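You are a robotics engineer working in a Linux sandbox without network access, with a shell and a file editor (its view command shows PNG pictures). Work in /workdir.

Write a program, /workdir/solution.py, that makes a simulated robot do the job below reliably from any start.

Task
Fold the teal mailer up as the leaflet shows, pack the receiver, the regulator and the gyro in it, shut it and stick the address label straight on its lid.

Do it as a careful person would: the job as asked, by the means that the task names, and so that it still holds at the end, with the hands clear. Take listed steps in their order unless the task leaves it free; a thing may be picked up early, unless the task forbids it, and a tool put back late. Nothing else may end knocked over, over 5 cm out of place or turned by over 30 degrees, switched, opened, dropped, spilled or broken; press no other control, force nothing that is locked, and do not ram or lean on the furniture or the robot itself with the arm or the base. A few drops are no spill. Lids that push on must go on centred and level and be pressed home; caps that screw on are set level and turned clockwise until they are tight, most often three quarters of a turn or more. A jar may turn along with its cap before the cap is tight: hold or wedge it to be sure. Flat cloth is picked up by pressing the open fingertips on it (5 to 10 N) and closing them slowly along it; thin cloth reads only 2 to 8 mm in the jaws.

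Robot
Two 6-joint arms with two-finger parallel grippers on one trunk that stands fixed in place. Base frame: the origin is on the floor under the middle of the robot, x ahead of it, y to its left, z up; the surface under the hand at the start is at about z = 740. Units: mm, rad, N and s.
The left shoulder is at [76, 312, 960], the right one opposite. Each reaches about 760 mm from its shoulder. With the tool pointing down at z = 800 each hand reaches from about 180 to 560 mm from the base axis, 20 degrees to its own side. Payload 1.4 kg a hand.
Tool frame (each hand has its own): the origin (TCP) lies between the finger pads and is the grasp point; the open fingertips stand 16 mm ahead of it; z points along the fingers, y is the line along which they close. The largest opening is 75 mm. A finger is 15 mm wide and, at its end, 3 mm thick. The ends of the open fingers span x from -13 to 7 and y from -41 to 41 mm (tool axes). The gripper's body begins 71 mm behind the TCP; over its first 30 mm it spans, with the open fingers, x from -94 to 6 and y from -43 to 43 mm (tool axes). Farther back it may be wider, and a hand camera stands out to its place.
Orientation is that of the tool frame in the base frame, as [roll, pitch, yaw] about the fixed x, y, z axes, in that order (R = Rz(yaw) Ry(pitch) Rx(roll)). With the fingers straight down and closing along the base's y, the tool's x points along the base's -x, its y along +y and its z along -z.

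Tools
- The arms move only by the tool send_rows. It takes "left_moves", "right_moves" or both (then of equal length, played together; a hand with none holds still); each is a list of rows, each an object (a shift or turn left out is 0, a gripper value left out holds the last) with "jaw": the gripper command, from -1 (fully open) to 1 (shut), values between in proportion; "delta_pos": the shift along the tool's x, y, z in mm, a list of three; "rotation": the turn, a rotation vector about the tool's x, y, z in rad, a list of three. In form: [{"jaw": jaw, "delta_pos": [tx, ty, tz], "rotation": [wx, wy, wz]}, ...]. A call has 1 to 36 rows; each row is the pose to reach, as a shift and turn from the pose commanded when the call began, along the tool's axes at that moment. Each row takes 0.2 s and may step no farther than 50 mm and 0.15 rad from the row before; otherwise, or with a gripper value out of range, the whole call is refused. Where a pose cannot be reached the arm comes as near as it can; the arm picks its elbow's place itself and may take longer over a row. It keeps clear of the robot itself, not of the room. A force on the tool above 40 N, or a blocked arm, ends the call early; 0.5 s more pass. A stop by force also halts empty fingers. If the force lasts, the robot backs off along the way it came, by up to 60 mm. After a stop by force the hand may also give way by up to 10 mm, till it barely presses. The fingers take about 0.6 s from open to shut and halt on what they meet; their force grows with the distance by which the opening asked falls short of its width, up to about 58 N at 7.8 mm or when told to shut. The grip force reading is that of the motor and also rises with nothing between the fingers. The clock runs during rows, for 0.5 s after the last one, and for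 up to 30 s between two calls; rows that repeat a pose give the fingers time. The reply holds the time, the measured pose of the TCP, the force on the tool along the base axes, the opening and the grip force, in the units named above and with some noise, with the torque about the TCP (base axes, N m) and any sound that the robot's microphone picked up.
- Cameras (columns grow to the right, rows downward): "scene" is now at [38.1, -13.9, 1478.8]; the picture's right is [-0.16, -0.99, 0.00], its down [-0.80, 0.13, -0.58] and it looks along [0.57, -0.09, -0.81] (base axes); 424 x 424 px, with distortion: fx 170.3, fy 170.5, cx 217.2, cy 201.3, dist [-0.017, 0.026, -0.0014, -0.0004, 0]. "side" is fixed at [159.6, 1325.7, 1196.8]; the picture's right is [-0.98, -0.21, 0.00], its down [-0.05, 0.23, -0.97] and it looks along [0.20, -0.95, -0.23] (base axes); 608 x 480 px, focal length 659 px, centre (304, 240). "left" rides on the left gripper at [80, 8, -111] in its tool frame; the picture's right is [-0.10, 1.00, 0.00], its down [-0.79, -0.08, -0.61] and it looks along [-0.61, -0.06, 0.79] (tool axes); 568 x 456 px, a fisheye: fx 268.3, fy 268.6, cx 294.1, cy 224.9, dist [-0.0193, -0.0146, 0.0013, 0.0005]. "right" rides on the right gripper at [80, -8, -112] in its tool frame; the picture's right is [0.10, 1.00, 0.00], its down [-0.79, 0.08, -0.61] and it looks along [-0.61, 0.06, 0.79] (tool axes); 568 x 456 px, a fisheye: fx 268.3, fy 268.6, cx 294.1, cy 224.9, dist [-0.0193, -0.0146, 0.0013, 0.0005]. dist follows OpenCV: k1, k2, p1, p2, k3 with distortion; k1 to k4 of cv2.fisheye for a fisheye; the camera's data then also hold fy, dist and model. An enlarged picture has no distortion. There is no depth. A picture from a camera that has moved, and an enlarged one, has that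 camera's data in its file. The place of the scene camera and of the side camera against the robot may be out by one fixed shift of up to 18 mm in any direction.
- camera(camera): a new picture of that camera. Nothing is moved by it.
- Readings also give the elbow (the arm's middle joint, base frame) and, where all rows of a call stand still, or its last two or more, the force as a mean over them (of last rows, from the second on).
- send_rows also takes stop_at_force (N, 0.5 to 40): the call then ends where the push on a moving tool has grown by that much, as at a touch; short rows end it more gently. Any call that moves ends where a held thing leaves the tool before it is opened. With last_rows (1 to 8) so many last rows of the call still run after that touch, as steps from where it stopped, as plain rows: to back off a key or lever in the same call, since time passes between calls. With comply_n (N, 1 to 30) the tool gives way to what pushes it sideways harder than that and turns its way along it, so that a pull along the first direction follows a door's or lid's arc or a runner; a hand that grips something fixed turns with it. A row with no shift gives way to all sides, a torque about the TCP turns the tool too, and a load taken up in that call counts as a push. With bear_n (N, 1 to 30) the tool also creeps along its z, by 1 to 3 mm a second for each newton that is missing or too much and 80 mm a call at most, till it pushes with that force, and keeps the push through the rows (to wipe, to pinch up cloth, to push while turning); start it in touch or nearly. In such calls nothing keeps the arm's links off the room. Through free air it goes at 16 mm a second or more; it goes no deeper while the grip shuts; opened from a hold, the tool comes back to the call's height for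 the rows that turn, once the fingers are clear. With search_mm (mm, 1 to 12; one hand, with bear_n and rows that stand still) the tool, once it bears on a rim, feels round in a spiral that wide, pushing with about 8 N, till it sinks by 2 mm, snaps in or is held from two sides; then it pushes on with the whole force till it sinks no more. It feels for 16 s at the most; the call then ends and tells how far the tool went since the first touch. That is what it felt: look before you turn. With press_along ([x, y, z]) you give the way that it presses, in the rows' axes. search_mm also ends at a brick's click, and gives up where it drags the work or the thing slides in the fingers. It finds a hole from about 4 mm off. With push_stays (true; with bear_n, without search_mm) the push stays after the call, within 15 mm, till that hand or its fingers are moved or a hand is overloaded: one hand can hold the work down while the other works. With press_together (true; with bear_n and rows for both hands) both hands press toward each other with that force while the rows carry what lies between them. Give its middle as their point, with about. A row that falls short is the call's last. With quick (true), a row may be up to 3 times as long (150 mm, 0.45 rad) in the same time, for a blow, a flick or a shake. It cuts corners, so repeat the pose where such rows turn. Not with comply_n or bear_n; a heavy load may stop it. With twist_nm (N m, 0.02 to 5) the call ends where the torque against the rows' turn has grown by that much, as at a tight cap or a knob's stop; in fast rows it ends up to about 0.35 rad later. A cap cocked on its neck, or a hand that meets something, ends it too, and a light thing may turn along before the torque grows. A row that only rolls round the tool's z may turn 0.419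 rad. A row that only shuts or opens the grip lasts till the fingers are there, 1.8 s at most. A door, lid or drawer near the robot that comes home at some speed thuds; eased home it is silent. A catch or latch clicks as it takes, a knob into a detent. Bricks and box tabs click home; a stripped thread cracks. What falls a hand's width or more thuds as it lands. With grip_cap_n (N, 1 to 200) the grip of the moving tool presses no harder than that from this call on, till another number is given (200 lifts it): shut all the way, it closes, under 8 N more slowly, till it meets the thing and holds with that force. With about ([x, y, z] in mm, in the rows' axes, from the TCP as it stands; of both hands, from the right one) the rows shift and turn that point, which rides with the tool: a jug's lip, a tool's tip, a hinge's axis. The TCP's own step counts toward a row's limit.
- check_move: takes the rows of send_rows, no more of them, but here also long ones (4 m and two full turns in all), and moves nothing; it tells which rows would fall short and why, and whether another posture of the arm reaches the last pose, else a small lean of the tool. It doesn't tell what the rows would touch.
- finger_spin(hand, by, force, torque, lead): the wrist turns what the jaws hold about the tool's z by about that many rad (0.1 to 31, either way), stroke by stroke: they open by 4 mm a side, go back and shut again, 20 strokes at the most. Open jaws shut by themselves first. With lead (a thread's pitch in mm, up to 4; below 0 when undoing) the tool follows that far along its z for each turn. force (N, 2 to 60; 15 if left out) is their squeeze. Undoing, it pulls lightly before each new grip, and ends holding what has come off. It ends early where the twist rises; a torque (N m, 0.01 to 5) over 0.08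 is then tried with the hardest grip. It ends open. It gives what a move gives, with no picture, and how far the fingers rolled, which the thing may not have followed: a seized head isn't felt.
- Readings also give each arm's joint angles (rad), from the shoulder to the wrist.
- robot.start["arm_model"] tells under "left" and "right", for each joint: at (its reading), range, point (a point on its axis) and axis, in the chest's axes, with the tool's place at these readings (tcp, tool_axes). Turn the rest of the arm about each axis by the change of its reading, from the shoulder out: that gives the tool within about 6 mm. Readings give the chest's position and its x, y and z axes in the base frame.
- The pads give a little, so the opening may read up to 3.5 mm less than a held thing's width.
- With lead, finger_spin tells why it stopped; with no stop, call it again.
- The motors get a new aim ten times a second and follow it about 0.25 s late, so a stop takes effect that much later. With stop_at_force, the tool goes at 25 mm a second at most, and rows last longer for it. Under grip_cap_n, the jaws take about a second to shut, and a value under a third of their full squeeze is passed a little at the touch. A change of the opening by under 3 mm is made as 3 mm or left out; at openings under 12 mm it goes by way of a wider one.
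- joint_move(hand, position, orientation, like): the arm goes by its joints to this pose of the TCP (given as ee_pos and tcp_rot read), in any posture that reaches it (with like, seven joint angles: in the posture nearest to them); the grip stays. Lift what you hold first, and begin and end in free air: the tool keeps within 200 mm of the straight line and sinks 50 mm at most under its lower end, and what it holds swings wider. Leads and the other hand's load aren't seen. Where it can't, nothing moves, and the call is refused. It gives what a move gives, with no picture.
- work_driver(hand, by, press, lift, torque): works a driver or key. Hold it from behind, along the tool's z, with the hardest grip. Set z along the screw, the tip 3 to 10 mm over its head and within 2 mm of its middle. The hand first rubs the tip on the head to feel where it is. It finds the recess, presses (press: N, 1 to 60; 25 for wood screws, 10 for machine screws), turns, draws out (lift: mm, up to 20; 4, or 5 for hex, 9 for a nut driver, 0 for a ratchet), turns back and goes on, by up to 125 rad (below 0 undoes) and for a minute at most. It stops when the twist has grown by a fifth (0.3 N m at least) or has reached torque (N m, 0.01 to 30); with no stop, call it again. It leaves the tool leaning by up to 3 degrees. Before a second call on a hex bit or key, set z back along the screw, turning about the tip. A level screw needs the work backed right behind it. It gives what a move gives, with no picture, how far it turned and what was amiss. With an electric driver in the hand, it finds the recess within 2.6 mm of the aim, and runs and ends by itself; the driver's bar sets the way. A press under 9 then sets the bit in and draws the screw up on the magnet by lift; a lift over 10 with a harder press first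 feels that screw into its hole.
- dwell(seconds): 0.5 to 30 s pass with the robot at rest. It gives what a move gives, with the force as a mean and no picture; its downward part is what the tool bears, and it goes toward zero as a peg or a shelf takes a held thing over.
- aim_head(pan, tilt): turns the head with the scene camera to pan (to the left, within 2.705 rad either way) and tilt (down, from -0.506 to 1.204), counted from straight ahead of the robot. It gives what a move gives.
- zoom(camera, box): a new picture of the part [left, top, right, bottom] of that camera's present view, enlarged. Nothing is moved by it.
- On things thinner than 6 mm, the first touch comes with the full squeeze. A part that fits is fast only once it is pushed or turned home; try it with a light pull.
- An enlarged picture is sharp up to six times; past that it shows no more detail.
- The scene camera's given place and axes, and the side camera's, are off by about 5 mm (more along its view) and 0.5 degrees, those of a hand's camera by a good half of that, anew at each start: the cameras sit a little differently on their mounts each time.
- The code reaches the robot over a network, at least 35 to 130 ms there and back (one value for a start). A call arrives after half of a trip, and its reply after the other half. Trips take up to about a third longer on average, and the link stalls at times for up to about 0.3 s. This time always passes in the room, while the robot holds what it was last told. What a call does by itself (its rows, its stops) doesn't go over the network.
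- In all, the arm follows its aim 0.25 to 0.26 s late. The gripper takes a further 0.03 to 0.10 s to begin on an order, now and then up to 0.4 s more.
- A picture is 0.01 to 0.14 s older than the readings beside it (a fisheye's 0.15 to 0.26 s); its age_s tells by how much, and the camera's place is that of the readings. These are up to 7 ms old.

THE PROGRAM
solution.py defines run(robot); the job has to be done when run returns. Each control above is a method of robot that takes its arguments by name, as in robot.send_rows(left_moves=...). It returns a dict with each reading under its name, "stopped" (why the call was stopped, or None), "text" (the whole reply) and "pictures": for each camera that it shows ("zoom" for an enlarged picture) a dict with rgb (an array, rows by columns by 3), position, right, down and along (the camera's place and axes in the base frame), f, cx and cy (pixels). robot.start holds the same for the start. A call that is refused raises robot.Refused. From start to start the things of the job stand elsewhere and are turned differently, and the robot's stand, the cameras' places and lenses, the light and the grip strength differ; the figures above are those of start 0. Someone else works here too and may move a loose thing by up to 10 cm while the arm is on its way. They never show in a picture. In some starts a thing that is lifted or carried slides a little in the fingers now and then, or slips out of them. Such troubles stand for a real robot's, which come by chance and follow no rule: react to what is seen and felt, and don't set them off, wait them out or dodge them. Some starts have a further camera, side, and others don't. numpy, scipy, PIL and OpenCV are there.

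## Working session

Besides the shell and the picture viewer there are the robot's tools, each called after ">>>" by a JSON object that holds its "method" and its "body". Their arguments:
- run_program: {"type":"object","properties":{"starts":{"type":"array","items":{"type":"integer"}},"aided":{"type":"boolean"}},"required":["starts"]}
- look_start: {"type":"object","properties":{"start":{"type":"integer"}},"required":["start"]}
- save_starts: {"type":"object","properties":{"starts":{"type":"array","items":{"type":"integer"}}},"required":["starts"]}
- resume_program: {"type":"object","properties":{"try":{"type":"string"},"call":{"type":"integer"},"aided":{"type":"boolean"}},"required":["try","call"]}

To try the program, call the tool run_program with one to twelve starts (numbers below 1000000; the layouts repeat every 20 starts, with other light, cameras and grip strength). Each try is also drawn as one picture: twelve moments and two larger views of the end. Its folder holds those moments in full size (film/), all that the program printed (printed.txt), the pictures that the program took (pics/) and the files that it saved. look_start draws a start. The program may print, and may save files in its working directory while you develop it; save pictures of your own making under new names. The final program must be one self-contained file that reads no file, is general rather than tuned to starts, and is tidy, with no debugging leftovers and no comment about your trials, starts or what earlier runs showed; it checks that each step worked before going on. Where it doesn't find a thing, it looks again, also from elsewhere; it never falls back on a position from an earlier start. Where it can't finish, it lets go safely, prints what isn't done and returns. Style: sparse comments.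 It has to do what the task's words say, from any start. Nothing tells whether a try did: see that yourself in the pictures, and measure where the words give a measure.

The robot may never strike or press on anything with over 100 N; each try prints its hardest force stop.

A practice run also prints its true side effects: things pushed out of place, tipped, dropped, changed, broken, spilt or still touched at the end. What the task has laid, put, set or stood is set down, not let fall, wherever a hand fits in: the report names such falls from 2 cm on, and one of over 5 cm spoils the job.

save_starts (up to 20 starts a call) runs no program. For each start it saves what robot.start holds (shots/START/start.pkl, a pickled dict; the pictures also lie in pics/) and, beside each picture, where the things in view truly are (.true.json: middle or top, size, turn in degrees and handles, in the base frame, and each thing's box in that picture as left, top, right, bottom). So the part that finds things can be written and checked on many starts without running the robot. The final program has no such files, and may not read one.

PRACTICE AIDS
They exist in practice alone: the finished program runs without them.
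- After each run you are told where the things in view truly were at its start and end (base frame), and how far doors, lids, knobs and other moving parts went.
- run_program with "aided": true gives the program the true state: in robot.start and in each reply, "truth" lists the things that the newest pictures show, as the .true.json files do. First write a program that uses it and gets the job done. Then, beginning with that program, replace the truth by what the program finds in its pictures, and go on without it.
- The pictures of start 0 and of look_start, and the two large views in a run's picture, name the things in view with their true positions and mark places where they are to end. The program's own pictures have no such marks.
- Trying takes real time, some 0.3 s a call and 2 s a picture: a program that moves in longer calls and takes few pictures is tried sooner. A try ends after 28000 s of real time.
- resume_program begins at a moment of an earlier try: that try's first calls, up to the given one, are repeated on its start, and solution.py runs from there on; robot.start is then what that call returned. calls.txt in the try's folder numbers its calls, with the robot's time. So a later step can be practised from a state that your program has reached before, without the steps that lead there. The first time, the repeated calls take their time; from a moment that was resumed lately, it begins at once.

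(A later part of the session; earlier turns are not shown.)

```bash
cd /workdir && cat dev/box.py dev/poses.py dev/sight.py
```

```text
# ---------------------------------------------------------------- the mailer
# Its frame: the middle of the base on the table, x along it to the right, y toward the lid.

CARD = 3.0
FRONT, SIDE, EAR, LID, TUCK, WING, TOP, INNER = 56.5, 93.2, 90.0, 119.1, 228.4, 83.0, 156.3, 163.05


def both(half):
    return half + [(-x, y) for x, y in half[::-1]]


def make_panels():
    """For each panel: its parent, a point of its crease, the way it extends, its flat outline."""
    ear = [(90, 60), (138.6, 60), (142.2, 63.5), (142.2, 101.5), (117.4, 115.4), (90, 117.5)]
    wing = [(83, 121.5), (95, 125), (108, 132), (121, 145.3), (135.4, 167.8), (135.4, 203), (83, 221.7)]
    panels = {
        'base': (None, (0, 0), (0, 1), both([(SIDE, -FRONT), (SIDE, FRONT)])),
        'front': ('base', (0, -FRONT), (0, -1), both([(4, -109), (10, -114), (11, -119.3), (90, -119.3), (90, -FRONT)])),
        'back': ('base', (0, FRONT), (0, 1), both([(90, FRONT), (90, LID)])),
        'lid': ('back', (0, LID), (0, 1), both([(82.7, LID), (82.7, TUCK)])),
        'tuck': ('lid', (0, TUCK), (0, 1), both([(77, TUCK), (77, 266), (74.5, 275), (67, 282.5), (58, 285)]))}
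    for s, tag in ((1, '+'), (-1, '-')):
        for name, parent, at, outline in (
                ('front ear', 'front', EAR, [(x, -y) for x, y in ear[::-1]]), ('back ear', 'back', EAR, ear),
                ('wing', 'lid', WING, wing),
                ('outer', 'base', SIDE, [(SIDE, -56.8), (TOP, -56.8), (TOP, 56.8), (SIDE, 56.8)]),
                ('top', 'outer' + tag, TOP, [(TOP, -53.3), (INNER, -53.3), (INNER, 53.3), (TOP, 53.3)]),
                ('inner', 'top' + tag, INNER, [(INNER, -53.3), (224, -50.7), (224, 50.7), (INNER, 53.3)])):
            panels[name + tag] = (parent, (s * at, 0), (s, 0), [(s * x, y) for x, y in outline[::s]])
    return panels


PANELS = make_panels()


def fold(angles):
    """For each panel the turn and shift that take its flat points to their places."""
    frames = {}
    for name, (parent, at, way, _) in PANELS.items():
        R, t = frames.get(parent, (np.eye(3), np.zeros(3)))
        Q = turn(V(way[1], -way[0], 0) * np.radians(angles.get(name, 0)))
        c = V(*at, CARD / 2)
        frames[name] = (R @ Q, t + R @ (c - Q @ c))
    return frames


def folded(panel, point, angles):
    R, t = fold(angles)[panel]
    return R @ V(*point) + t


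# ---------------------------------------------------------------- the job
# Steps are written for the right hand at work and the left one holding; s = -1 mirrors them.

SHUT, OPEN = 1.0, -1.0
UP = V(0, 0, 1)
FREE = (0, 0, 0)
BACK = 88
TAG = {1: '+', -1: '-'}
WALLS = {s: {name + tag: 90 for name in ('front ear', 'back ear', 'outer', 'top', 'inner')} for s, tag in TAG.items()}
# colour, size and place along the mailer
PARTS = {'receiver': ('green', (56, 34, 16), 0), 'gyro': ('yellow', (42, 30, 16), 48), 'regulator': ('blue', (52, 32, 18), -48)}
LABEL, LABEL_Z = block(85, 70, 0.2), TABLE + 75


def finger_edges():
    back = np.arange(0, 72, 2.0)
    slope, thick = np.interp(back, (0, 48, 59, 69), (-6, -48, -60, -94)), np.interp(back, (0, 28, 76), (3, 7, 25))
    return np.vstack([np.stack([x + 0 * back, y, -back], 1) for x in (slope, 6.5) for y in (thick, 0 * back)])


FINGER = finger_edges()


def jaw_for(width):
    return 1 - width / 37.5


def at(p=None, R=None, jaw=None, F=None):
    return p, R, jaw, F


def lean(x, y, heading):
    """Fingers down and leaning toward x and y, the camera on the side given in degrees."""
    return ori((x, y, -1), (cosd(heading), sind(heading), 0))


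SQUARE = rz(-np.pi / 2)
PRY, PIN, HOLD, DRAG = lean(-0.09, 0.2, -90), lean(0.45, 0.35, -142), lean(0.35, 0, 188), lean(-0.6, 0.25, -15)
ASIDE = V(230, -40, 170), lean(-0.3, 0.2, -60)
PINCH = V(-56, -58.3, 38), lean(0.75, 0.05, 180)


def mirrored(point):
    p, R, jaw, F = point
    flip = V(-1, 1, 1)
    return (None if p is None else flip * p, None if R is None else flip[:, None] * R * V(1, -1, 1), jaw, None if F is None else flip * F)


def corner(R, way):
    """From the middle of the shut fingertips to their corner that lies farthest this way."""
    return R @ (np.tanh(8 * (R.T @ V(*way))) * V(6.5, 3, 0))


def blend(x, keys, values):
    return V(*[np.interp(x, keys, column) for column in np.transpose(values)])


def behind(panel, point, angles, R, force=0.0):
    """The shut fingers just touching a panel's outer face, their tips at this point of it."""
    Q, t = fold(angles)[panel]
    P = np.vstack([FINGER, FINGER * V(1, -1, 1)]) @ R.T @ Q + V(*point, 0)
    outline = np.array(PANELS[panel][3], np.float32)
    depth = max(z for x, y, z in P if cv2.pointPolygonTest(outline, (x, y), True) > -1)
    return at(Q @ V(*point, -depth) + t, R, SHUT, force * Q[:, 2])


# ---------------------------------------------------------------- sight
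# A solid is a list of prisms, each two matching rings of points. Tints are log(R/G), log(B/G).

TINTS = {'table': (0.19, -0.33), 'grey': (0, 0), 'teal': (-0.62, 0), 'green': (-0.48, -0.45),
         'blue': (-0.26, 0.38), 'yellow': (0.17, -1.2), 'white': (9, 9)}
INKS = {'teal': (-1, 0.6, 0.4), 'green': (-0.5, 1, -0.5), 'blue': (-0.7, -0.3, 1), 'yellow': (0.5, 0.5, -1), 'white': (0, 0, 0.6)}
KIND = {name: k for k, name in enumerate(TINTS)}
BEHIND = {'teal': ('table',), 'white': ('table', 'teal', 'grey')}


def sort_colours(cam):
    """Gives each pixel one of the kinds, with the table as the measure of cast and brightness."""
    cam['soft'] = cv2.GaussianBlur(cam['rgb'].astype(np.float32), (0, 0), 0.7)
    level = np.log(cam['soft'] + 4)
    tint = level[..., ::2] - level[..., 1:2]
    wood = (np.linalg.norm(tint - TINTS['table'], axis=-1) < 0.16) & (level[..., 1] > 4)
    light = np.median(level[wood][:, 1]) if wood.sum() > 500 else 5.0
    if wood.sum() > 500:
        tint = tint - np.median(tint[wood], 0) + TINTS['table']
    kinds = np.argmin([((tint - t) ** 2).sum(-1) for t in TINTS.values()], 0)
    kinds[level[..., 1] < light - 1.9] = KIND['grey']
    kinds[(kinds == KIND['grey']) & (level[..., 1] > light - 0.3)] = KIND['white']
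    cam['kinds'] = kinds
    return cam


def sample(image, u, order=0, outside=-1):
    return map_coordinates(image, [u[..., 1] - 0.5, u[..., 0] - 0.5], order=order, cval=outside)


def prism(outline, height, step=5):
    corners = np.array(outline, float)
    ring = [a + (b - a) * t for a, b in zip(corners, np.roll(corners, -1, 0))
            for n in [max(int(np.linalg.norm(b - a) / step), 1)] for t in np.r_[0.001, np.arange(0.5, n) / n, 0.999]]
    return np.array([np.c_[ring, [z] * len(ring)] for z in (0, height)])


def block(length, width, height):
    return prism(V((-1, -1), (1, -1), (1, 1), (-1, 1)) * (length / 2, width / 2), height, 3)


def paint(shape, rings):
    mask = np.zeros(shape, np.uint8)
    for ring in rings:
        cv2.fillPoly(mask, [np.round((np.clip(ring, -2000, 3000) - 0.5) * 16).astype(np.int32)], 1, shift=4)
    return mask


def silhouette(cam, solid):
    """The solid's points on its outline in a picture: their numbers, pixels and outward normals."""
    pixels = [project(cam, p) for p in solid]
    mask = paint(cam['kinds'].shape, [ring for p in pixels for ring in p])
    found, first = [], 0
    for u in pixels:
        along = np.roll(u[0], -1, 0) - np.roll(u[0], 1, 0)
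        n = along[:, ::-1] * (1, -1) / (np.linalg.norm(along, axis=1, keepdims=True) + 1e-9)
        n *= np.sign((n * np.linalg.norm(along, axis=1, keepdims=True) * u[0]).sum())
        k = np.arange(len(n))
        ring = (u * n).sum(-1).argmax(0)
        found.append((first + ring * len(n) + k, u[ring, k], n))
        first += 2 * len(n)
    k, u, n = (np.concatenate(c) for c in zip(*found))
    free = (sample(mask, u + 1.6 * n, 0, 1) == 0) & (sample(mask, u + 4 * n, 0, 1) == 0)
    return k[free], u[free], n[free]


def fit(cam, colour, model, spread, reach):
    """Moves model(x) till its outline lies on the edges of that colour, seeking them within reach (pixels).
    Gives x, its covariance, the number of points that agree and their share among those in sight."""
    spread = np.array(spread, float)
    ink = cam['soft'] @ np.float32(INKS[colour])
    behind = [KIND[k] for k in BEHIND.get(colour, ('table', 'white', 'teal', 'grey'))]
    points = lambda x: np.vstack([p.reshape(-1, 3) for p in model(x)])
    x = np.zeros(len(spread))
    for r in np.maximum(reach * V(1, 1, 0.8, 0.6, 0.4, 0.25, 0.15, 0.1, 0), 2.5):
        k, u, n = silhouette(cam, model(x))
        s = np.arange(-r - 3, r + 3.01, 0.5)
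        line = u[:, None] + s[:, None] * n[:, None]
        kinds, shade = sample(cam['kinds'], line), sample(ink, line, 1)
        fall = (shade[:, 4:-8] - shade[:, 8:-4]) * (kinds[:, :-12] == KIND[colour]) * np.isin(kinds[:, 12:], behind)
        fall = fall * (1 - 0.4 * np.abs(s[6:-6]) / r)
        gap, seen = s[6:-6][fall.argmax(1)], fall.max(1, initial=0) > 4
        J = np.stack([((project(cam, points(x + e)[k]) - u) * n).sum(1) * 100 for e in np.diag(spread / 100)], 1)
        step = np.zeros(len(x))
        for _ in range(6):
            weight = seen / ((r / 3) ** 2 + (gap - J @ step) ** 2)
            A = J.T @ (J * weight[:, None]) + np.eye(len(x))
            step = np.linalg.solve(A, J.T @ (weight * gap) - x / spread)
        x = x + step * spread
    agree = (seen & (np.abs(gap - J @ step) < 1.6)).sum()
    clash = ((kinds[:, 0] == KIND['table']) | (kinds[:, -1] == KIND[colour])).sum()
    return x, np.linalg.inv(A) * np.outer(spread, spread), agree, agree / (agree + clash + 1e-9)


def search(cam, colour, solid, centre, reach, turns, grain=3.0):
    """The shift and turn about a point that lay a solid best over that colour, within reach (mm)."""
    def shadow(P):
        d = P - cam['p']
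        return (cam['p'] + d * (centre[2] - cam['p'][2]) / np.minimum(d[..., 2:], -1) - centre)[..., :2] / grain
    half = int(max(np.linalg.norm(shadow(p), axis=-1).max() for p in solid) + 6)
    wide = half + int(reach / grain)
    grid = np.stack(np.meshgrid(*[np.arange(-wide, wide) + 0.5] * 2, 0), -1)[:, :, 0] * grain + centre
    kinds = sample(cam['kinds'], project(cam, grid))
    against = [KIND[k] for k in BEHIND.get(colour, ('table', 'white', 'teal'))]
    votes = (kinds == KIND[colour]).astype(np.float32) - np.isin(kinds, against)
    best = (-np.inf,)
    for a in np.radians(turns):
        mask = paint((2 * half, 2 * half), [half + ring for p in solid for ring in shadow(centre + (p - centre) @ rz(a).T)])
        rim = cv2.dilate(mask, np.ones((9, 9), np.uint8)) - mask
        _, score, _, where = cv2.minMaxLoc(cv2.matchTemplate(votes, mask - np.float32(rim), cv2.TM_CCORR))
        best = max(best, (score / (mask.sum() + rim.sum()), *((V(*where) + half - wide) * grain), a))
    return V(*best[1:3], 0), best[3], best[0]


CARDS = {name: prism(panel[3], CARD) for name, panel in PANELS.items()}


def mailer(O, M, angles):
    return [CARDS[name] @ (M @ R).T + (O + M @ t) for name, (R, t) in fold(angles).items()]
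```

```bash
cd /workdir && cat dev/eyes.py dev/devlib.py dev/x.py dev/x1.py; cat f sh
```

```text
class Stuck(Exception):
    pass


def need(done, trouble):
    if not done:
        raise Stuck(trouble)


VIEWS = [((140, -30, 190), (0, 0.6, -125)), ((140, 100, 190), (-1.6, 0.2, -160)), ((140, 40, 150), (-1.6, 0.6, -90)),
         ((80, 40, 150), (-1.6, 0.6, 15)), ((80, 100, 120), (-1, -0.15, 15)), ((140, 100, 45), (0, 0.2, -55)),
         ((140, -30, 45), (0, -0.15, -55)), ((110, 30, 45), (-0.3, 0.55, -90))]


class Eyes(Motion):
    """Keeps track of the mailer (O, M, angles) and moves the hands in its frame."""

    def __init__(self, robot):
        super().__init__(robot)
        self.O, self.M, self.angles = V(400, 0, TABLE), SQUARE, {}
        self.head, self.scene, self.mount = np.zeros(6), None, {}
        for h, arm in self.arm.items():
            cam, (p, R) = camera_of(robot.start['pictures'][h]), arm.read
            self.mount[h] = R.T @ (cam['p'] - p), R.T @ cam['R']

    def hands(self, s):
        return HANDS[::s]

    def world(self, s, point):
        p, R, jaw, F = (*point, None, None, None)[:4]
        M = self.M * V(s, 1, 1)
        return (None if p is None else self.O + M @ V(*p), None if R is None else M @ R * V(1, s, 1), jaw,
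                None if F is None else M @ V(*F))

    def go(self, s, work=None, hold=None, speed=180.0, rate=0.65, **extra):
        paths = {h: [self.world(s, w) for w in (way if isinstance(way, list) else [way])]
                 for h, way in zip(self.hands(s), (work, hold)) if way is not None}
        return self.move(paths, speed, rate, **extra)

    def fly(self, s, work=None, hold=None):
        return self.travel({h: self.world(s, w)[:3] for h, w in zip(self.hands(s), (work, hold)) if w is not None})

    def pair(self, spot, p, R):
        """Both hands go to mirrored poses about a spot on the table."""
        self.travel({h: (spot + SQUARE @ (V(s, 1, 1) * p), SQUARE * V(s, 1, 1) @ R * V(1, s, 1), SHUT) for h, s in SIGN.items()})

    def park(self):
        self.pair(V(400, 0, TABLE), (400, -170, 210), lean(0, 0, -125))

    def tip(self, s, k=0):
        """Where the working (k = 0) or the holding hand's fingertips are meant to be."""
        return V(s, 1, 1) * (self.M.T @ (self.aim(self.hands(s)[k])[0] - self.O))

    def felt(self, s, k=0):
        """Where they are."""
        return V(s, 1, 1) * (self.M.T @ (self.pose(self.hands(s)[k])[0] - self.O))

    def pinches(self, s, k=0):
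        return 1.2 < self.width(self.hands(s)[k]) < 8

    def wait(self, seconds):
        self.call('dwell', seconds=seconds)

    def hand_view(self, h):
        cam = camera_of(self.call('camera', camera=h)['pictures'][h])
        p, R = self.arm[h].eye(self.arm[h].q)
        return sort_colours({**cam, 'p': p + R @ self.mount[h][0], 'R': R @ self.mount[h][1]})

    def scene_view(self, centre=None, half=None):
        """The head's whole picture, or an enlarged one of the place around a point."""
        if centre is None:
            cam = camera_of(self.call('camera', camera='scene')['pictures']['scene'])
            self.scene = {**cam, 'rgb': None, 'size': cam['rgb'].shape[1::-1]}
        else:
            half = min(half * self.scene['f'] / np.linalg.norm(centre - self.scene['p']), min(self.scene['size']) / 2 - 1)
            u = np.clip(project(self.scene, centre), half, V(*self.scene['size']) - half)
            cam = camera_of(self.call('zoom', camera='scene', box=[*(u - half).tolist(), *(u + half).tolist()])['pictures']['zoom'])
        return sort_colours({**cam, 'p': cam['p'] + self.head[:3], 'R': turn(self.head[3:]) @ cam['R']})

    def fit_flat(self, cam):
        O, M = self.O, self.M
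        x, _, agree, share = fit(cam, 'teal', lambda x: mailer(O + V(*x[:2], 0), rz(x[2]) @ M, {}), (15, 15, 0.1), 14)
        return (O + V(*x[:2], 0), rz(x[2]) @ M) if agree > 100 and share > 0.8 else None

    def find_blank(self):
        cam = self.scene_view()
        self.O, self.M = V(380, 0, TABLE), SQUARE
        shift, spin, _ = search(cam, 'teal', mailer(self.O, self.M, {}), self.O, 280, range(-180, 180, 4), 5)
        self.O, self.M = self.O + shift, rz(spin) @ self.M
        cam = self.scene_view(self.O + 80 * self.M[:, 1], 330)
        found = self.fit_flat(cam)
        if found:
            self.O, self.M = found
            return cam

    def gauge(self, h, first):
        """Where a hand stands against the flat blank, by its camera, and how sure that is."""
        cam, arm, blank = self.hand_view(h), self.arm[h], mailer(self.O, self.M, {})
        p, R = arm.eye(arm.q)
        x, doubt, agree, share = fit(cam, 'teal', lambda x: [p + x[:3] + (P - p) @ turn(x[3:]).T for P in blank],
                                     [12] * 3 + [0.06] * 3, 36 if first else 24)
        if not (agree > 100 and share > 0.8): print(h, x[:3], np.degrees(x[3:]), agree, round(share, 2), np.sqrt(np.diag(doubt))[:3])  #D
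        if agree > 100 and share > 0.8:
            back = self.M.T @ turn(-x[3:])
            weight = np.linalg.cholesky(np.linalg.inv(doubt + np.diag([0.7 ** 2] * 3 + [0.003 ** 2] * 3))).T
            return h, arm.q, self.M.T @ (p - self.O) - back @ x[:3], back @ R, weight

    def adjust(self, views, O, M):
        """Fits both arms' errors and the blank's place to all that the hands saw. Gives the worst misfit."""
        spread = np.r_[Arm.SPREAD, Arm.SPREAD, 15, 15, 0.03]
        cals = lambda x: dict(zip(HANDS, x[:36].reshape(2, 18) + Arm.USUAL))

        def misfit(x):
            out, cal, origin, axes = [x / spread], cals(x), O + V(*x[36:38], 0), rz(x[38]) @ M
            for h, q, p, R, weight in views:
                at_p, at_R = self.arm[h].eye(q, cal[h])
                out.append(weight @ np.r_[origin + axes @ p - at_p, turn_of(axes @ R @ at_R.T)])
            return np.concatenate(out)
        best = least_squares(misfit, np.zeros(39), x_scale=spread, max_nfev=5)
        for h, cal in cals(best.x).items():
            self.arm[h].cal = cal
        self.O, self.M = O + V(*best.x[36:38], 0), rz(best.x[38]) @ M
        return np.abs(best.fun[39:]).max()

    def calibrate(self):
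        """Learns the true places of both hands and of the head's camera from the flat blank."""
        self.head = np.zeros(6)
        self.park()
        overview = self.find_blank()
        if not overview:
            return False
        O, M, views = self.O, self.M, []
        spot = V(np.clip(O[0] + 50, 340, 420), np.clip(O[1], -45, 45), TABLE)
        for k, (p, R) in enumerate(VIEWS):
            self.pair(spot, p, lean(*R))
            self.wait(0.5)
            views += filter(None, [self.gauge(h, k < 2) for h in HANDS])
            worst = self.adjust(views, O, M)
        if worst > 5 or min(sum(v[0] == h for v in views) for h in HANDS) < len(VIEWS) - 2:
            return False
        blank, eye = mailer(self.O, self.M, {}), overview['p']
        x, _, agree, share = fit(overview, 'teal', lambda x: [eye + (P - eye - x[:3]) @ turn(x[3:]) for P in blank], [10] * 3 + [0.01] * 3, 26)
        self.head = x
        print('head', x[:3], np.degrees(x[3:]), agree, share, 'worst', worst)  #D
        return agree > 100 and share > 0.8

    def locate(self, *creases):
        """Finds the mailer anew, with the angles of these creases. Gives how far it had moved, or None."""
        def model(x):
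            return mailer(O + V(*x[:2], 0), rz(x[2]) @ M, {**self.angles, **angles(x)})

        def angles(x):
            return {name: self.angles.get(name, 0) + a for name, a in zip(creases, x[3:])}
        O, M = self.O, self.M
        for wide in (False, True):
            if wide:
                shift, spin, _ = search(self.scene_view(O, 420), 'teal', mailer(O, M, self.angles), O, 130, range(-45, 46, 3), 4)
                O, M = O + shift, rz(spin) @ M
            cam = self.scene_view(O + M @ V(0, 70, 30), 290)
            x, _, agree, share = fit(cam, 'teal', model, (10, 10, 0.06, *[10] * len(creases)), 18)
            print('  locate', wide, x[:2], np.degrees(x[2]).round(1), {k: round(a) for k, a in angles(x).items()}, agree, round(share, 2))  #D
            if agree > 50 and share > 0.7:
                O, M = O + V(*x[:2], 0), rz(x[2]) @ M
                moved = np.linalg.norm(O - self.O) + 200 * np.linalg.norm(turn_of(M @ self.M.T))
                self.O, self.M, self.angles = O, M, {**self.angles, **angles(x)}
                return moved

    def survey(self):
        """Notes which parts of the table other things take up."""
        cam = self.scene_view(V(400, 0, TABLE), 540)
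        self.edge = min(P[..., 0].min() for P in mailer(self.O, self.M, {}))
        grid = np.stack(np.meshgrid(np.arange(self.edge + 10, 800, 5), np.arange(-520, 520, 5), TABLE), -1)[:, :, 0]
        taken = ~np.isin(sample(cam['kinds'], project(cam, grid)), (KIND['table'], KIND['teal']))
        self.taken = grid[cv2.morphologyEx(np.uint8(taken), cv2.MORPH_OPEN, np.ones((3, 3), np.uint8)) > 0]

    def corridor(self):
        """The bounds of the free table to the right and left of where the mailer is folded."""
        y = self.taken[np.abs(self.taken[:, 0] - 400) < 80, 1]
        return y[y < self.O[1] - 80].max(initial=-480), y[y > self.O[1] + 80].min(initial=480)

    def ease(self, s, work=(), hold=()):
        return [self.arm[h].ease(*self.world(s, w)[:2]) for h, way in zip(self.hands(s), (work, hold)) for w in way]

import pickle, base64
np.set_printoptions(precision=1, suppress=True, linewidth=200)
SHORT = {'front wall':'F','back wall':'B','lid':'L','right outer wall':'Ro','right wall top':'Rt','right inner wall':'Ri','left outer wall':'Lo','left wall top':'Lt','left inner wall':'Li','right front ear':'Rfe','left front ear':'Lfe','right back ear':'Rbe','left back ear':'Lbe','right lid wing':'Rw','left lid wing':'Lw','tuck flap':'T'}
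class Base(Eyes):
    def __init__(s, robot):
        s.log = []; s.T = {}; s.n = 0
        (Motion if STATE else Eyes).__init__(s, robot)
        if STATE:
            st = pickle.loads(base64.b64decode(STATE))
            for h in HANDS: s.arm[h].__dict__.update(st['arm'][h])
            s.__dict__.update(st['vars'])
    def mark(s):
        pickle.dump(dict(arm={h: s.arm[h].__dict__ for h in HANDS}, vars={k: v for k, v in s.__dict__.items() if k not in ('log', 'robot', 'arm', 'reply')}), open(f'state{s.n}.pkl', 'wb')); print('MARK', s.n)
    def note(s, r):
        for t in r.get('truth', []): s.T[t['name'].replace('teal mailer ', '')] = t
        return super().note(r)
    def call(s, name, **k):
        r = super().call(name, **k); s.n += 1; s.log.append((name, k, r))
        e = ' | '.join(l for l in r['text'].split('\n') if not l.startswith(('left_', 'right_', 'clock', 'chest', 'head', 'left joints allow', 'right joints allow', 'stops so far')))
        if e and name not in ('zoom', 'camera'): print(f'[{s.n}]  !', e[:250])
        return r
    def frame(s):
        m = s.T['teal mailer']; s.O = V(m['centre'][0], m['centre'][1], 740); s.M = rz(np.radians(m['yaw']))
    def st(s, sd, tag='', both=False, only=False):
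        tr = {t['name'].replace('teal mailer ', ''): t for t in s.reply.get('truth', [])}
        m = tr.get('teal mailer'); S = V(sd,1,1); I = lambda v: ','.join(f'{x:.0f}' for x in np.round(v)+0.)
        mm = '' if m is None else f"box {I(s.M.T@(V(*m['centre'])-s.O))} {m['yaw']-np.degrees(np.arctan2(s.M[1,0], s.M[0,0])):.0f}" + (f" t{m['tilt']}" if m['tilt'] else '')
        o = ''
        for h in HANDS[::sd][:1+both-only]:
            o += f" {h[0]} {I(S*(s.M.T@(s.pose(h)[0]-s.O)))} d {I(S*(s.M.T@(s.aim(h)[0]-s.pose(h)[0])))} F {I(S*(s.M.T@V(*s.reply[h+'_force'])))}" + (f" w{s.width(h):.0f}" if s.width(h) > 1 else '')
        print(f'[{s.n}]', tag, o, mm, ' '.join(f"{SHORT.get(n, n)}={t['now']:.0f}" for n, t in tr.items() if 'now' in t and abs(t['now']) > 1.5))
    def lk(s, cam, P, half): return s.scene_view(s.O+s.M@V(*P), half)
    def see(s, sd, tag): s.lk('scene', (0, 70, 30), 290); s.st(sd, tag)
    def lab(s, sd, tag):
        s.lk('scene', (0, 0, 70), 110); t = s.T['address label']; m = s.T['teal mailer']; s.st(sd, tag, True)
        print('   label', rz(-np.radians(m['yaw']))@(V(*t['centre'])-m['centre']), t['yaw']-m['yaw'], t['tilt'], t['foot_top_z'])
    def cam(s, c): return s.call('camera', camera=c)
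    def save(s): s.mark(); pickle.dump(s.log, open('log.pkl', 'wb'))
def run(robot):
    import sys
    b = Job(robot)
    try:
        todo(b)
    except Exception as e:
        import traceback; traceback.print_exc(file=sys.stdout)
    b.save()
def run(robot):
    import sys
    b = Job(robot)
    try:
        todo(b)
    except Exception as e:
        import traceback; traceback.print_exc(file=sys.stdout)
    b.save()
def todo(b):
    b.stage(3); b.mark()
#!/bin/bash
W=400 ./sh "$@" | sed -E 's/ (Lfe|Rfe|Lbe|Rbe|Lo|Ro)=(89|90)//g; s/ [LR][ti]=(8[5-9]|9[0-5])//g; s/ [LR]w=9[6-9]//g' | cut -c1-${W:-170}
#!/bin/bash
# sh run start from-stage to-stage
sed -n "/^STAGE $3/,/^STAGE $((${4:-$3}+1))/p" /workdir/runs/$(printf %03d $1)_start$2/out.txt | grep -v '^MARK\|^STAGE\|^  File\|^    \|^Traceback' | sed 's/np.float64//g' | cut -c1-${W:-170}
```

```bash
cd /workdir && for s in 4 0 15; do echo == $s; W=200 ./f 83 $s 7; done; ls runs | tail -40; ls runs/073_start18; grep -n "start\|straddle\|^\[" runs/073_start18/printed.txt | tail -40 | cut -c1-220
```

```text
== 4
[272] start  r -10,64,197 d 0,0,0 F -1,0,1 w51 l -29,65,49 d -1,-1,0 F 0,2,0 box 0,-6,1 0 T=57 B=89 L=-5
[273] ((7, 108, 3), array([ 0. ,  1.6, -3.4]))  r -11,44,176 d 1,-14,-12 F 2,1,8 w38 l -30,57,49 d 0,8,0 F 0,4,0 box 0,-8,1 0 T=58 B=91 L=11
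[274] ((50, 108), array([ 0. ,  1.4, -3.8]))  r -5,-24,114 d -5,-3,3 F 0,1,2 w35 l -29,57,49 d -1,7,0 F 0,3,0 box 4,-45,1 -1 L=51 B=91 T=56
[275] ((62, 108), array([ 0. ,  2.2, -3.4]))  r -6,-35,92 d -4,0,6 F 0,-1,5 w35 l -29,52,50 d -1,12,-1 F 0,-1,0 box 4,-45,1 -1 L=76 B=91 T=56 F=90
[276] ((72, 107), array([ 0. ,  2.7, -3. ]))  r -7,-36,83 d -3,-2,-2 F 1,-1,5 w35 l -28,49,50 d -2,15,-1 F -1,2,0 box 3,-44,1 -1 L=86 B=91 F=90 T=52
[277] rolled  r -6,-62,78 d -4,13,10 F 0,1,2 w35 box 5,-70,1 -1 L=85 B=91 F=90 T=52
[278] opened  r -5,-69,75 d -5,11,8 F -1,1,2 w50 box 6,-85,1 -2 L=84 B=91 F=90 T=51
[279] down  r -5,-71,72 d -5,5,-5 F 3,1,15 w60 box 6,-87,1 -2 L=87 B=91 F=91 T=43
[280] 8  r -5,-71,71 d -5,6,-4 F 3,3,14 w60 box 6,-87,1 -2 L=87 B=91 F=91 T=43
[281] 12  r -4,-72,70 d -6,6,-4 F 3,2,18 w59 box 5,-87,1 -2 L=87 B=91 F=91 T=42
[283] free  r -1,-67,129 d 1,7,1 F -2,1,-2 w60 box 4,-89,1 -2 L=54 T=46 B=91 F=91
  locate False [-51.8  -4.6] -1.8 {'lid': 91} 58 0.24
  locate True [8.7 0.9] 0.8 {'lid': 93} 212 0.99
[287] located  r 221,53,171 d 3,7,-1 F 0,2,0 box 1,2,1 0
clock 643.0
== 0
[269] start  r -12,63,198 d 2,1,-1 F -1,1,1 w51 l -28,63,46 d -2,1,3 F 0,3,0 box -3,-10,1 1 T=57 B=89 L=-3
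[270] ((7, 108, 3), array([ 0. ,  1.6, -3.4]))  r -12,43,174 d 2,-13,-10 F 1,1,7 w38 l -28,58,45 d -2,7,4 F -1,1,0 box -3,-14,1 1 B=91 T=58 L=13
[271] ((50, 108), array([ 0. ,  1.4, -3.8]))  r -5,-33,107 d -5,6,9 F -2,2,1 w35 l -29,55,46 d -1,10,3 F 1,3,-2 box 0,-24,1 2 L=70 B=91 T=56 F=89
[272] ((62, 108), array([ 0. ,  2.2, -3.4]))  r -4,-35,91 d -6,1,6 F 0,0,2 w35 l -28,49,46 d -2,16,3 F 0,-1,0 box 0,-24,1 2 L=80 B=91 T=56 F=89
[273] ((72, 107), array([ 0. ,  2.7, -3. ]))  r -7,-34,85 d -3,-4,-4 F 0,0,4 w35 l -27,47,46 d -3,17,3 F 0,1,1 box 0,-24,1 2 L=85 B=91 T=53 F=90
[274] rolled  r -8,-59,82 d -2,10,6 F 0,-1,2 w35 box 0,-47,1 2 L=84 T=53 B=91 F=90
[275] opened  r -8,-66,78 d -2,8,5 F 1,-1,0 w50 box 1,-56,1 -0 L=84 T=52 F=90 B=91
[276] down  r -8,-67,72 d -2,2,-6 F 3,1,10 w60 box 1,-59,1 -0 L=87 F=91 T=41 B=91
[277] 8  r -7,-68,72 d -3,2,-5 F 4,0,13 w59 box 1,-59,1 -0 L=87 F=91 T=39 B=91
[278] 12  r -7,-68,71 d -3,2,-4 F 2,0,16 w59 box 1,-59,1 -0 L=87 F=91 T=37 B=91
[280] free  r -4,-64,133 d 4,4,-3 F 1,-1,-1 w60 box 0,-59,1 -0 T=45 L=54 F=91 B=91
  locate False [-42.   -2.9] -0.6 {'lid': 91} 94 0.39
  locate True [4.4 1. ] -0.5 {'lid': 95} 256 1.0
[284] located  r 222,12,174 d 5,1,-4 F 0,2,0 box -3,-7,1 0
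clock 647.4
== 15
[275] start  r -10,63,197 d 0,0,0 F 0,0,1 w51 l -30,65,49 d 0,-1,0 F -1,1,-1 box 1,-1,1 0 T=57 B=89 L=-4
[276] ((7, 108, 3), array([ 0. ,  1.6, -3.4]))  r -10,41,174 d 0,-11,-10 F 3,1,10 w38 l -30,57,48 d 0,8,1 F 0,1,-1 box 1,-2,1 0 T=58 B=91 L=14
[277] ((50, 108), array([ 0. ,  1.4, -3.8]))  r 2,-33,102 d -12,5,14 F 0,2,3 w35 l -30,55,48 d 0,9,1 F 1,-3,0 box 3,-83,1 -14 L=35 B=91 T=56
[278] ((62, 108), array([ 0. ,  2.2, -3.4]))  r -7,-33,94 d -3,-1,3 F 1,2,3 w35 l -30,53,49 d 0,12,0 F 0,0,1 box -1,-87,1 -14 L=44 B=91 T=55
[279] ((72, 107), array([ 0. ,  2.7, -3. ]))  r -10,-33,87 d 0,-5,-7 F 1,0,3 w35 l -29,50,49 d -1,14,0 F 1,0,0 box -1,-87,1 -14 L=55 B=91 T=55
[280] rolled  r -13,-58,84 d 3,10,4 F 1,-1,2 w35 box -9,-122,1 -16 L=33 B=91 T=55
[281] opened  r -11,-67,78 d 1,9,5 F 0,0,1 w50 box -11,-140,1 -16 L=28 B=91 T=55
[282] down  r -10,-66,67 d 0,1,-1 F 1,2,5 w60 box -13,-148,1 -16 B=91 L=28
[283] 8  r -2,-72,54 d -8,7,13 F 1,0,3 w60 box -15,-155,1 -13 B=91 L=26
[284] 12  r 3,-73,49 d -13,8,18 F -1,3,5 w60 box -15,-155,1 -13 B=91 L=26
[286] free  r -8,-64,133 d 8,4,-3 F 0,-1,-1 w60 box -18,-159,1 -10 L=25 B=91 T=55
  locate False [0. 0.] 0.0 {'lid': 91} 0 0.0
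  locate True [-6.9 -0.4] 5.4 {'lid': 94} 41 0.22
[290] located  r 224,-38,173 d 6,-1,-3 F 0,2,1 box -18,-159,1 -10
clock 664.1
065_start18
066_start18
067_start18
068_start18
069_start18
070_start18
071_start18
072_start18
073_start18
074_start18
075_start18
076_start18
077_start18
078_start1
078_start12
078_start18
078_start9
079_start1
079_start14
079_start4
079_start9
080_start1
081_start1
082_start0
082_start1
082_start12
082_start14
082_start16
082_start4
082_start7
082_start9
083_start0
083_start12
083_start14
083_start15
083_start17
083_start4
083_start7
083_start9
084_start7
calls.txt
film
film.png
log.pkl
pics
printed.txt
solution.py
state195.pkl
state204.pkl
state206.pkl
1:[191] start  r -9,65,198 d -1,-1,-1 F 1,0,1 w50 l -29,65,50 d -1,-1,-1 F 0,3,0 box 0,0,1 1 T=57 B=89 L=-3 Lw=98 Lt=92 Li=87 Lo=90 Lfe=90 Rw=99 F=89
2:[192] ((7, 108, 3), array([ 0. ,  1.6, -3.4]))  r -7,30,161 d -3,0,3 F 0,-1,4 w38 l -29,62,49 d -1,3,0 F -1,-1,0 box 0,-1,1 1 T=110 B=91 L=4 Lw=98 Lt=92 Li=87 Lo=90 Rw=99 Lfe=90 F=89
3:[193] ((50, 108), array([ 0. ,  1.4, -3.8]))  r -7,-32,113 d -3,5,3 F 0,-2,2 w32 l -28,62,50 d -2,3,-1 F -1,0,-1 box 1,-1,1 1 T=102 B=91 L=54 Lw=98 Lt=92 Li=87 Lo=90 F=89 Rw=99 Lfe=90
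4:[194] ((62, 108), array([ 0. ,  2.2, -3.4]))  r -10,-34,102 d 0,-1,-5 F 2,-4,8 w33 l -28,63,49 d -2,1,0 F 0,3,-1 box -2,1,1 1 T=104 B=91 L=59 Lw=98 F=91 Lt=92 Li=87 Lo=90 Rw=99 Lfe=90
5:[195] ((72, 107), array([ 0. ,  2.7, -3. ]))  r -9,-37,76 d -1,0,5 F 0,-2,4 w36 l -28,62,50 d -2,2,-1 F 0,2,0 box -4,2,1 5 T=103 B=91 L=76 F=90 Lw=98 Lt=92 Li=88 Lo=90 Rw=99 Lfe=90
7:[196] rolled  r -7,-54,78 d -3,5,10 F 0,0,1 w36 box -2,-7,2 3 T=100 B=91 L=78 F=90 Lw=98 Lt=92 Li=88 Lo=90 Rw=99 Rt=82
8:[197] opened  r -6,-60,73 d -4,3,10 F 1,-1,2 w50 box 0,-9,1 3 T=96 B=91 F=90 L=83 Lw=98 Lt=92 Li=88 Lo=90 Rw=99 Rt=82
9:[198] down  r -7,-63,61 d -3,-2,6 F 0,1,8 w60 box 0,-8,1 3 F=89 T=88 B=91 L=92 Lw=98 Lt=92 Li=88 Lo=90 Rfe=90 Rw=99
10:[199] 8  r -6,-64,60 d -4,-1,7 F 1,0,10 w60 box 0,-8,1 3 F=89 T=88 B=91 L=92 Lw=98 Lt=92 Li=88 Lo=90 Rfe=90 Rw=99
11:[200] 12  r -5,-65,58 d -5,-1,8 F 1,-1,13 w60 box 0,-8,1 3 F=89 T=88 B=91 L=92 Lw=98 Lt=92 Li=88 Lo=90 Rfe=90 Rw=99
12:[202] free  r -3,-58,128 d 3,-2,2 F 1,-2,-1 w60 box -1,-8,1 3 L=92 F=89 T=88 Lt=92 Rt=82 Lo=90 Lw=98 Rw=99 Li=88 Rfe=90
13:[204] look  r 200,-36,159 d 0,-4,1 F 0,0,-1 w60 box -1,-8,1 3 Lt=92 Lo=90 Lw=98 Li=88 B=91 Lfe=90 Rt=82 L=92 Rfe=90 Ro=90
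15:[206] look  r 199,-35,160 d 1,-5,0 F 0,0,1 w60 box -1,-8,1 3 Lt=92 Lo=90 Lw=98 Li=88 B=91 Lfe=90 Rt=82 L=92 Rfe=90 Ro=90
```

```bash
cd /workdir && cat dev/dry.py | head -80; cat dev/d4.py; cat d4; for s in 4 0 15; do echo == $s; W=200 ./f 83 $s 6; done
```

```text
"""dry run: steps against a fake robot; prints the tightest clearances of each call"""
import sys; sys.path.insert(0,'/workdir/dev')
exec(open('/workdir/dev/geo.py').read())
from lay import truth
exec(open('/workdir/dev/sight.py').read()+open('/workdir/dev/poses.py').read()+open('/workdir/dev/eyes.py').read())
LAST={}
_fold=fold
def fold(angles):
    LAST.update(angles); return _fold(angles)
class W(tuple): pass
_S={}
def cloud(A):
    k=tuple(sorted((n,round(float(v))) for n,v in A.items()))
    if k not in _S:
        if 'flat' not in _S: _S['flat']=sheet({},5)
        F=_fold(A); P={n:v@F[n][0].T+F[n][1] for n,v in _S['flat'].items()}
        Q=np.vstack(list(P.values()))
        if 'tip' in A: c=V(0,-FRONT,0); Q=np.vstack([v if n.startswith('front') else (v-c)@rx(np.radians(A['tip'])).T+c for n,v in P.items()])
        _S[k]=(cKDTree(Q),np.concatenate([[n]*len(v) for n,v in P.items()]))
    return _S[k]
def things(n):
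    T=truth(n); P=np.array([T[k]['centre'] for k in ('receiver','regulator','gyro')]); d=np.linalg.svd(P[:,:2]-P[:,:2].mean(0))[2][0]; l=T['address label']; L=rz(np.radians(l['yaw']))
    B={'tray':(V(*P.mean(0)[:2],746),rz(np.arctan2(d[1],d[0])),V(125,70,6)),'feeder':(V(*l['centre'][:2],777.5)+L@V(0,48,0),L,V(60,59,37.5)),'label':(V(*l['centre']),L,V(42,35,1)),
       'leaflet':(V(LAY[n][0]+[365,366,295,335,333,295,358,322,335,365,338,330,320,312,322,327,335,375,345,318][n],LAY[n][1]-20,740)+ry(np.radians(35))@V(0,0,150),ry(np.radians(35)),V(2,250,150))}
    for k in ('receiver','regulator','gyro','sunscreen'):
        if k in T: B[k]=(V(*T[k]['centre']),rz(np.radians(T[k]['yaw'])),V(*T[k]['size'])/2)
    return B
def apart(P,B): return np.linalg.norm(np.maximum(np.abs((P-B[0])@B[1])-B[2],0),axis=1).min()
class Base(Eyes):
    verbose=True; slack=.6; picking=False
    def __init__(s,n):
        L=LAY[n]; s.B=things(n); s.truth=truth(n); s.angles={}; s.worst={}
        s.arm={h:Arm(h) for h in HANDS}; s.O,s.M=frame(*L); s.A={}; s.w={h:75 for h in HANDS}; s.time=0; s.rows=[]; s.draw=[]; s.wa={}; s.clicks=2
        for h,a in s.arm.items():
            a.q=a.goal=a.drive=a.ik(V(315,-250*a.sign,957),ori((0,0,-1),(-1,0,0)))[0]; a.sent=a.read=a.fk(a.q)
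    def pose(s,h): return s.aim(h)
    def locate(s,*a): return 0
    def see(s,*a): pass
    def lab(s,*a): pass
    def settle(s,*a): pass
    def pinches(s,*a): return True
    def hand_view(s,*a): pass
    def calibrate(s): return True
    def scene_view(s,*a): pass
    def survey(s):
        s.edge=min(P[...,0].min() for P in mailer(s.O,s.M,{})); g=np.stack(np.meshgrid(np.arange(s.edge+10,800,5),np.arange(-520,520,5),740.),-1).reshape(-1,3); ok=g[:,0]>s.B['leaflet'][0][0]-86
        for k,B in s.B.items():
            if k!='leaflet': ok|=(np.abs((g-B[0])@B[1])[:,:2]<B[2][:2]).all(1)
        s.taken=g[ok]
    def st(s,*a,**k): pass
    def mark(s): pass
    def lk(s,*a): pass
    def width(s,h): return s.w[h]
    def call(s,name,**k): s.time+=k.get('seconds',0)+.2
    def move(s,paths,*a,**k):
        n=max(len(w) for w in paths.values()); s.ways=None
        for i in range(n):
            s.wa=s.was[i] if getattr(s,'was',None) and i<len(s.was) else s.wa
            Motion.move(s,{h:[w[min(i,len(w)-1)]] for h,w in paths.items()},*a,**k)
        s.was=None; s.time+=.7; s.report(); return True
    def travel(s,*a,**k): Motion.travel(s,*a,**k); s.time+=.7; s.report(); return True
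    def play(s,steps,**k):
        n=len(next(iter(steps.values()))); s.time+=.2*n
        for i in range(n):
            D={}
            for h,seq in steps.items():
                a=s.arm[h]; q,jaw,F=seq[i]; a.q=a.goal=q; a.push=F
                if jaw is not None: s.w[h]=(1-jaw)*37.5
            if i==n-1 or i%3==2: s.look_over(list(steps),i==n-1)
        return True
    def look_over(s,hs,end):
        T,names=cloud({**s.A,**s.wa}); H={}; R=s.rows
        for h,a in s.arm.items():
            P=parts(a,a.q,s.w[h]); H[h]={n:(v-s.O)@s.M for n,v in P.items()}
            if h in hs:
                m=np.minimum(a.q-a.LOW,a.HIGH-a.q); R.append((h[0]+' m',np.degrees(m.min()),f'j{m.argmin()+1}')); R.append((h[0]+' elbow',np.degrees(a.q[2]-a.LOW[2]),''))
                d=a.q+a.give(a.q,a.push)
                R.append((h[0]+' plank',min(plank(np.vstack(list(x.values()))) for x in (P,parts(a,d,s.w[h]))),''))
                Q=np.vstack(list(P.values())); R+=[(h[0]+' obst '+k,apart(v,B),n) for k,B in s.B.items() if apart(Q[::20],B)<70 for n,v in P.items() if not(n=='finger' and (k=='label' or k=='tray' and s.picking))]
            for n,v in H[h].items():
from dry import *
import io,contextlib
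for n in map(int,sys.argv[1].split(',')):
    b=Job(n); b.verbose=False; b.slack=.6; print('==',n,LAY[n],end=' ')
    for k in range(int(max(sys.argv[2]))+1):
        with contextlib.redirect_stdout(io.StringIO()) as f: b.stage(k)
        o=b.sumup()+''.join(l for l in f.getvalue().replace('np.float64','').split('\n') if l.startswith(('label','start')))
        if o and str(k) in sys.argv[2]: print('  ',k,o)
    print('   time',round(b.time))
#!/bin/bash
cd /workdir; (python3 dev/d4.py 0,1,2,3,4,5,6,7,8,9 $1 > /tmp/o1 & python3 dev/d4.py 10,11,12,13,14,15,16,17,18,19 $1 > /tmp/o2; wait; cat /tmp/o1 /tmp/o2) 2>&1 | grep -v '^   time' | cut -c1-260
== 4
[230] holds  r 280,-153,211 d 0,2,-1 F 0,1,-1 l -59,-60,36 d 3,2,2 F 1,0,19 w3 box 0,0,3 -0 t2 F=89 B=90
[232] shifted  r 400,-154,211 d 0,2,-1 F 0,0,0 l -59,-64,34 d 3,5,4 F 0,-2,15 w3 box 0,-3,3 0 t2 F=89 B=90
  locate False [-4.   0.2] -0.3 {} 172 0.77
[235] pinch  r 115,59,118 d -1,2,5 F 1,0,0 w3 box 0,1,3 0 t1 F=89
[237] over  r 68,29,119 d 3,4,5 F 1,-1,-1 w3 box 0,1,2 0 Rw=112 F=88 L=-3
[238] free  r 121,-2,166 d 1,-3,-3 F -1,1,0 w30 box -1,1,3 0 t1 F=89 Rw=62 B=89
[240] swept  r 55,44,126 d 1,3,0 F 2,0,0 w34 box -1,2,2 0 t1 Rw=131 F=88 L=-2
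[242] over  r 49,56,124 d -1,1,2 F 2,-2,0 w7 box -1,2,2 1 Rw=172 F=88
[243] free  r 160,31,150 d 0,-1,0 F 0,0,-1 w60 box -1,2,2 1 t1 F=88 B=90
[244] wing  r 160,31,150 d 0,-1,0 F 0,0,-1 w60 box -1,2,2 1 t1 F=88 B=90
  locate False [0.8 1.1] 0.7 {} 213 0.91
[250] holds  l 230,-36,169 d 0,-2,1 F 1,-2,-1 r -58,-61,34 d 2,2,4 F 1,0,15 w2 box 0,1,3 -0 t2 F=89 B=90
[252] pinch  l 114,59,121 d 0,2,2 F 0,0,1 w2 box 0,1,3 -0 t1 F=89
[254] over  l 70,30,123 d 1,3,1 F 3,-1,0 w2 box 0,1,2 -0 Lw=112 F=88 L=-2
[255] free  l 123,-4,164 d 0,-2,-2 F 0,0,-1 w30 box 0,2,3 -0 t2 F=89 Lw=62 B=89
[257] swept  l 55,44,126 d 1,3,0 F 1,-1,0 w34 box 1,2,2 -0 t1 Lw=133 F=89
[259] over  l 49,56,125 d -1,1,1 F 2,-2,0 w7 box 1,2,2 -0 Lw=172 F=88
[260] free  l 160,30,151 d 0,0,-1 F -1,2,0 w60 box 1,2,2 -0 t1 F=88 B=90
[261] wing  l 160,30,151 d 0,0,-1 F -1,2,0 w60 box 1,2,2 -0 t1 F=88 B=90
[263] pinch  l 58,71,208 d 0,0,-3 F 0,-1,0 w2 box 1,2,2 -0 F=88 L=-5
[265] over  l 57,73,169 d 1,4,-3 F 2,-2,2 w2 box 2,3,1 -1 F=88 T=102 L=-17
[266] free  l 121,17,216 d 0,-1,-7 F -1,2,-1 w24 box 2,3,2 -1 t1 F=88 B=89 T=57
  locate False [ 8.2 -1.2] -0.5 {'tuck': 47} 179 0.92
[270] located  r 229,-46,168 d 0,0,2 F 0,-2,-1 box 0,-6,1 0
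clock 614.3
== 0
[230] holds  r 390,-176,212 d 0,1,-2 F 0,0,0 l -57,-59,34 d 1,1,4 F 0,-1,18 w2 box -2,-10,3 -0 t2 F=89 B=90
[232] pinch  r 113,57,120 d 1,4,3 F 1,-2,1 w2 box -2,-10,3 1 t1 F=89
[234] over  r 70,29,121 d 1,3,3 F 3,-1,-2 w2 box -2,-9,3 1 t1 Rw=112 F=89 L=-3
[235] free  r 119,-4,168 d 3,-1,-5 F -1,2,0 w30 box -2,-9,4 1 t2 F=90 Rw=62 B=89
[237] swept  r 54,42,127 d 2,5,-1 F 2,1,-1 w34 box -2,-9,3 1 t1 Rw=134 F=88 L=-2
[239] over  r 49,55,125 d -1,2,1 F 2,0,2 w7 box -2,-8,2 1 Rw=172 F=88
[240] free  r 158,30,151 d 2,0,-1 F 0,0,-1 w60 box -2,-8,2 1 t1 F=88 B=90
[241] wing  r 158,30,151 d 2,0,-1 F 0,0,-1 w60 box -2,-8,2 1 t1 F=88 B=90
  locate False [-1.2 -0.3] 0.0 {} 246 0.96
[247] holds  l 230,-39,169 d 1,1,1 F 0,-1,0 r -58,-60,35 d 2,1,3 F 2,0,17 w2 box -4,-10,3 1 t2 F=89 B=90
[249] pinch  l 112,56,116 d 2,5,7 F 1,-1,0 w2 box -4,-10,3 1 t2 F=89
[251] over  l 71,29,119 d 0,3,5 F 3,-2,0 w2 box -3,-9,3 1 t2 Lw=112 F=89 L=-3
[252] free  l 119,-5,166 d 3,0,-4 F -1,0,0 w30 box -3,-9,4 1 t3 F=90 Lw=62 B=89
[254] swept  l 53,41,122 d 3,6,4 F 0,-3,0 w34 box -3,-9,3 1 t1 Lw=135 F=88 L=-2
[256] over  l 47,55,122 d 1,2,4 F 2,0,0 w7 box -3,-9,2 1 Lw=172 F=88
[257] free  l 158,29,147 d 2,1,3 F 0,1,-1 w60 box -3,-9,2 1 t1 F=88 B=90
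[258] wing  l 158,29,147 d 2,1,3 F 0,1,-1 w60 box -3,-9,2 1 t1 F=88 B=90
[260] pinch  l 55,69,202 d 3,2,3 F 1,0,0 w2 box -3,-9,2 1 t1 F=88 L=-6
[262] over  l 56,75,169 d 2,2,-3 F 2,-2,2 w2 box -3,-8,1 1 F=87 T=101 L=-16
[263] free  l 121,16,213 d 0,0,-3 F -2,2,-1 w24 box -2,-8,2 1 t1 F=88 B=89 T=57
  locate False [ 1.  -1.2] -0.2 {'tuck': 44} 166 0.92
[267] located  r 228,-40,170 d 1,0,0 F 0,-1,-1 box -3,-10,1 1
clock 617.6
== 15
[236] holds  r 410,-159,213 d -1,0,-3 F 1,0,0 l -58,-59,35 d 2,0,3 F 0,-1,18 w3 box 0,4,3 -0 t2 F=89 B=90
[238] pinch  r 114,58,121 d 0,2,2 F 0,0,0 w2 box 0,4,3 1 t2 F=89
[240] over  r 69,30,122 d 2,2,2 F 1,0,0 w2 box 0,4,2 1 t1 Rw=112 F=88 L=-3
[241] free  r 122,-5,164 d 0,-1,-2 F -1,1,0 w30 box 0,5,3 1 t1 F=89 Rw=62 B=89
[243] swept  r 56,42,124 d 0,5,2 F 2,-3,0 w34 box 0,5,3 1 t1 Rw=132 F=88 L=-2
[245] over  r 50,56,124 d -2,1,2 F 3,0,1 w7 box 0,5,2 1 Rw=172 F=88
[246] free  r 160,29,151 d 0,1,-1 F -1,-2,0 w60 box 0,5,3 1 t1 F=88 B=90
[247] wing  r 160,29,151 d 0,1,-1 F -1,-2,0 w60 box 0,5,3 1 t1 F=88 B=90
  locate False [1.4 0.3] 0.3 {} 216 0.87
[253] holds  l 230,-40,169 d 0,0,1 F 0,-1,0 r -58,-61,34 d 2,3,4 F 1,0,16 w2 box 0,4,3 0 t2 F=89 B=90
[255] pinch  l 114,59,119 d 0,2,4 F 0,-2,1 w2 box 0,4,3 0 t1 F=89
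[257] over  l 70,30,121 d 1,2,3 F 2,-2,-1 w2 box 0,4,2 0 t1 Lw=112 F=88 L=-2
[258] free  l 120,-4,166 d 2,-1,-4 F -1,1,0 w30 box 1,4,3 0 t2 F=90 Lw=62 B=89
[260] swept  l 56,44,127 d 0,3,-1 F 1,1,0 w34 box 1,4,2 0 t1 Lw=132 F=88 L=-2
[262] over  l 49,57,126 d -1,0,0 F 2,-1,1 w6 box 1,5,2 0 Lw=172 F=88
[263] free  l 160,32,152 d 0,-2,-2 F 0,0,-1 w60 box 1,5,2 0 t1 F=88 B=90
[264] wing  l 160,32,152 d 0,-2,-2 F 0,0,-1 w60 box 1,5,2 0 t1 F=88 B=90
[266] pinch  l 59,69,205 d -1,2,1 F 0,-3,0 w2 box 1,5,2 0 t1 F=88 L=-4
[268] over  l 57,75,170 d 1,2,-3 F 1,-2,3 w2 box 2,6,1 -1 F=88 T=102 L=-16
[269] free  l 121,17,213 d 0,-1,-4 F -1,1,0 w24 box 2,6,2 -1 t1 F=88 B=89 T=57
  locate False [ 6.2 -1.7] -0.9 {'tuck': 48} 182 0.94
[273] located  r 229,-44,170 d -1,1,0 F 0,-2,-1 box 1,-1,1 0
clock 635.2
```

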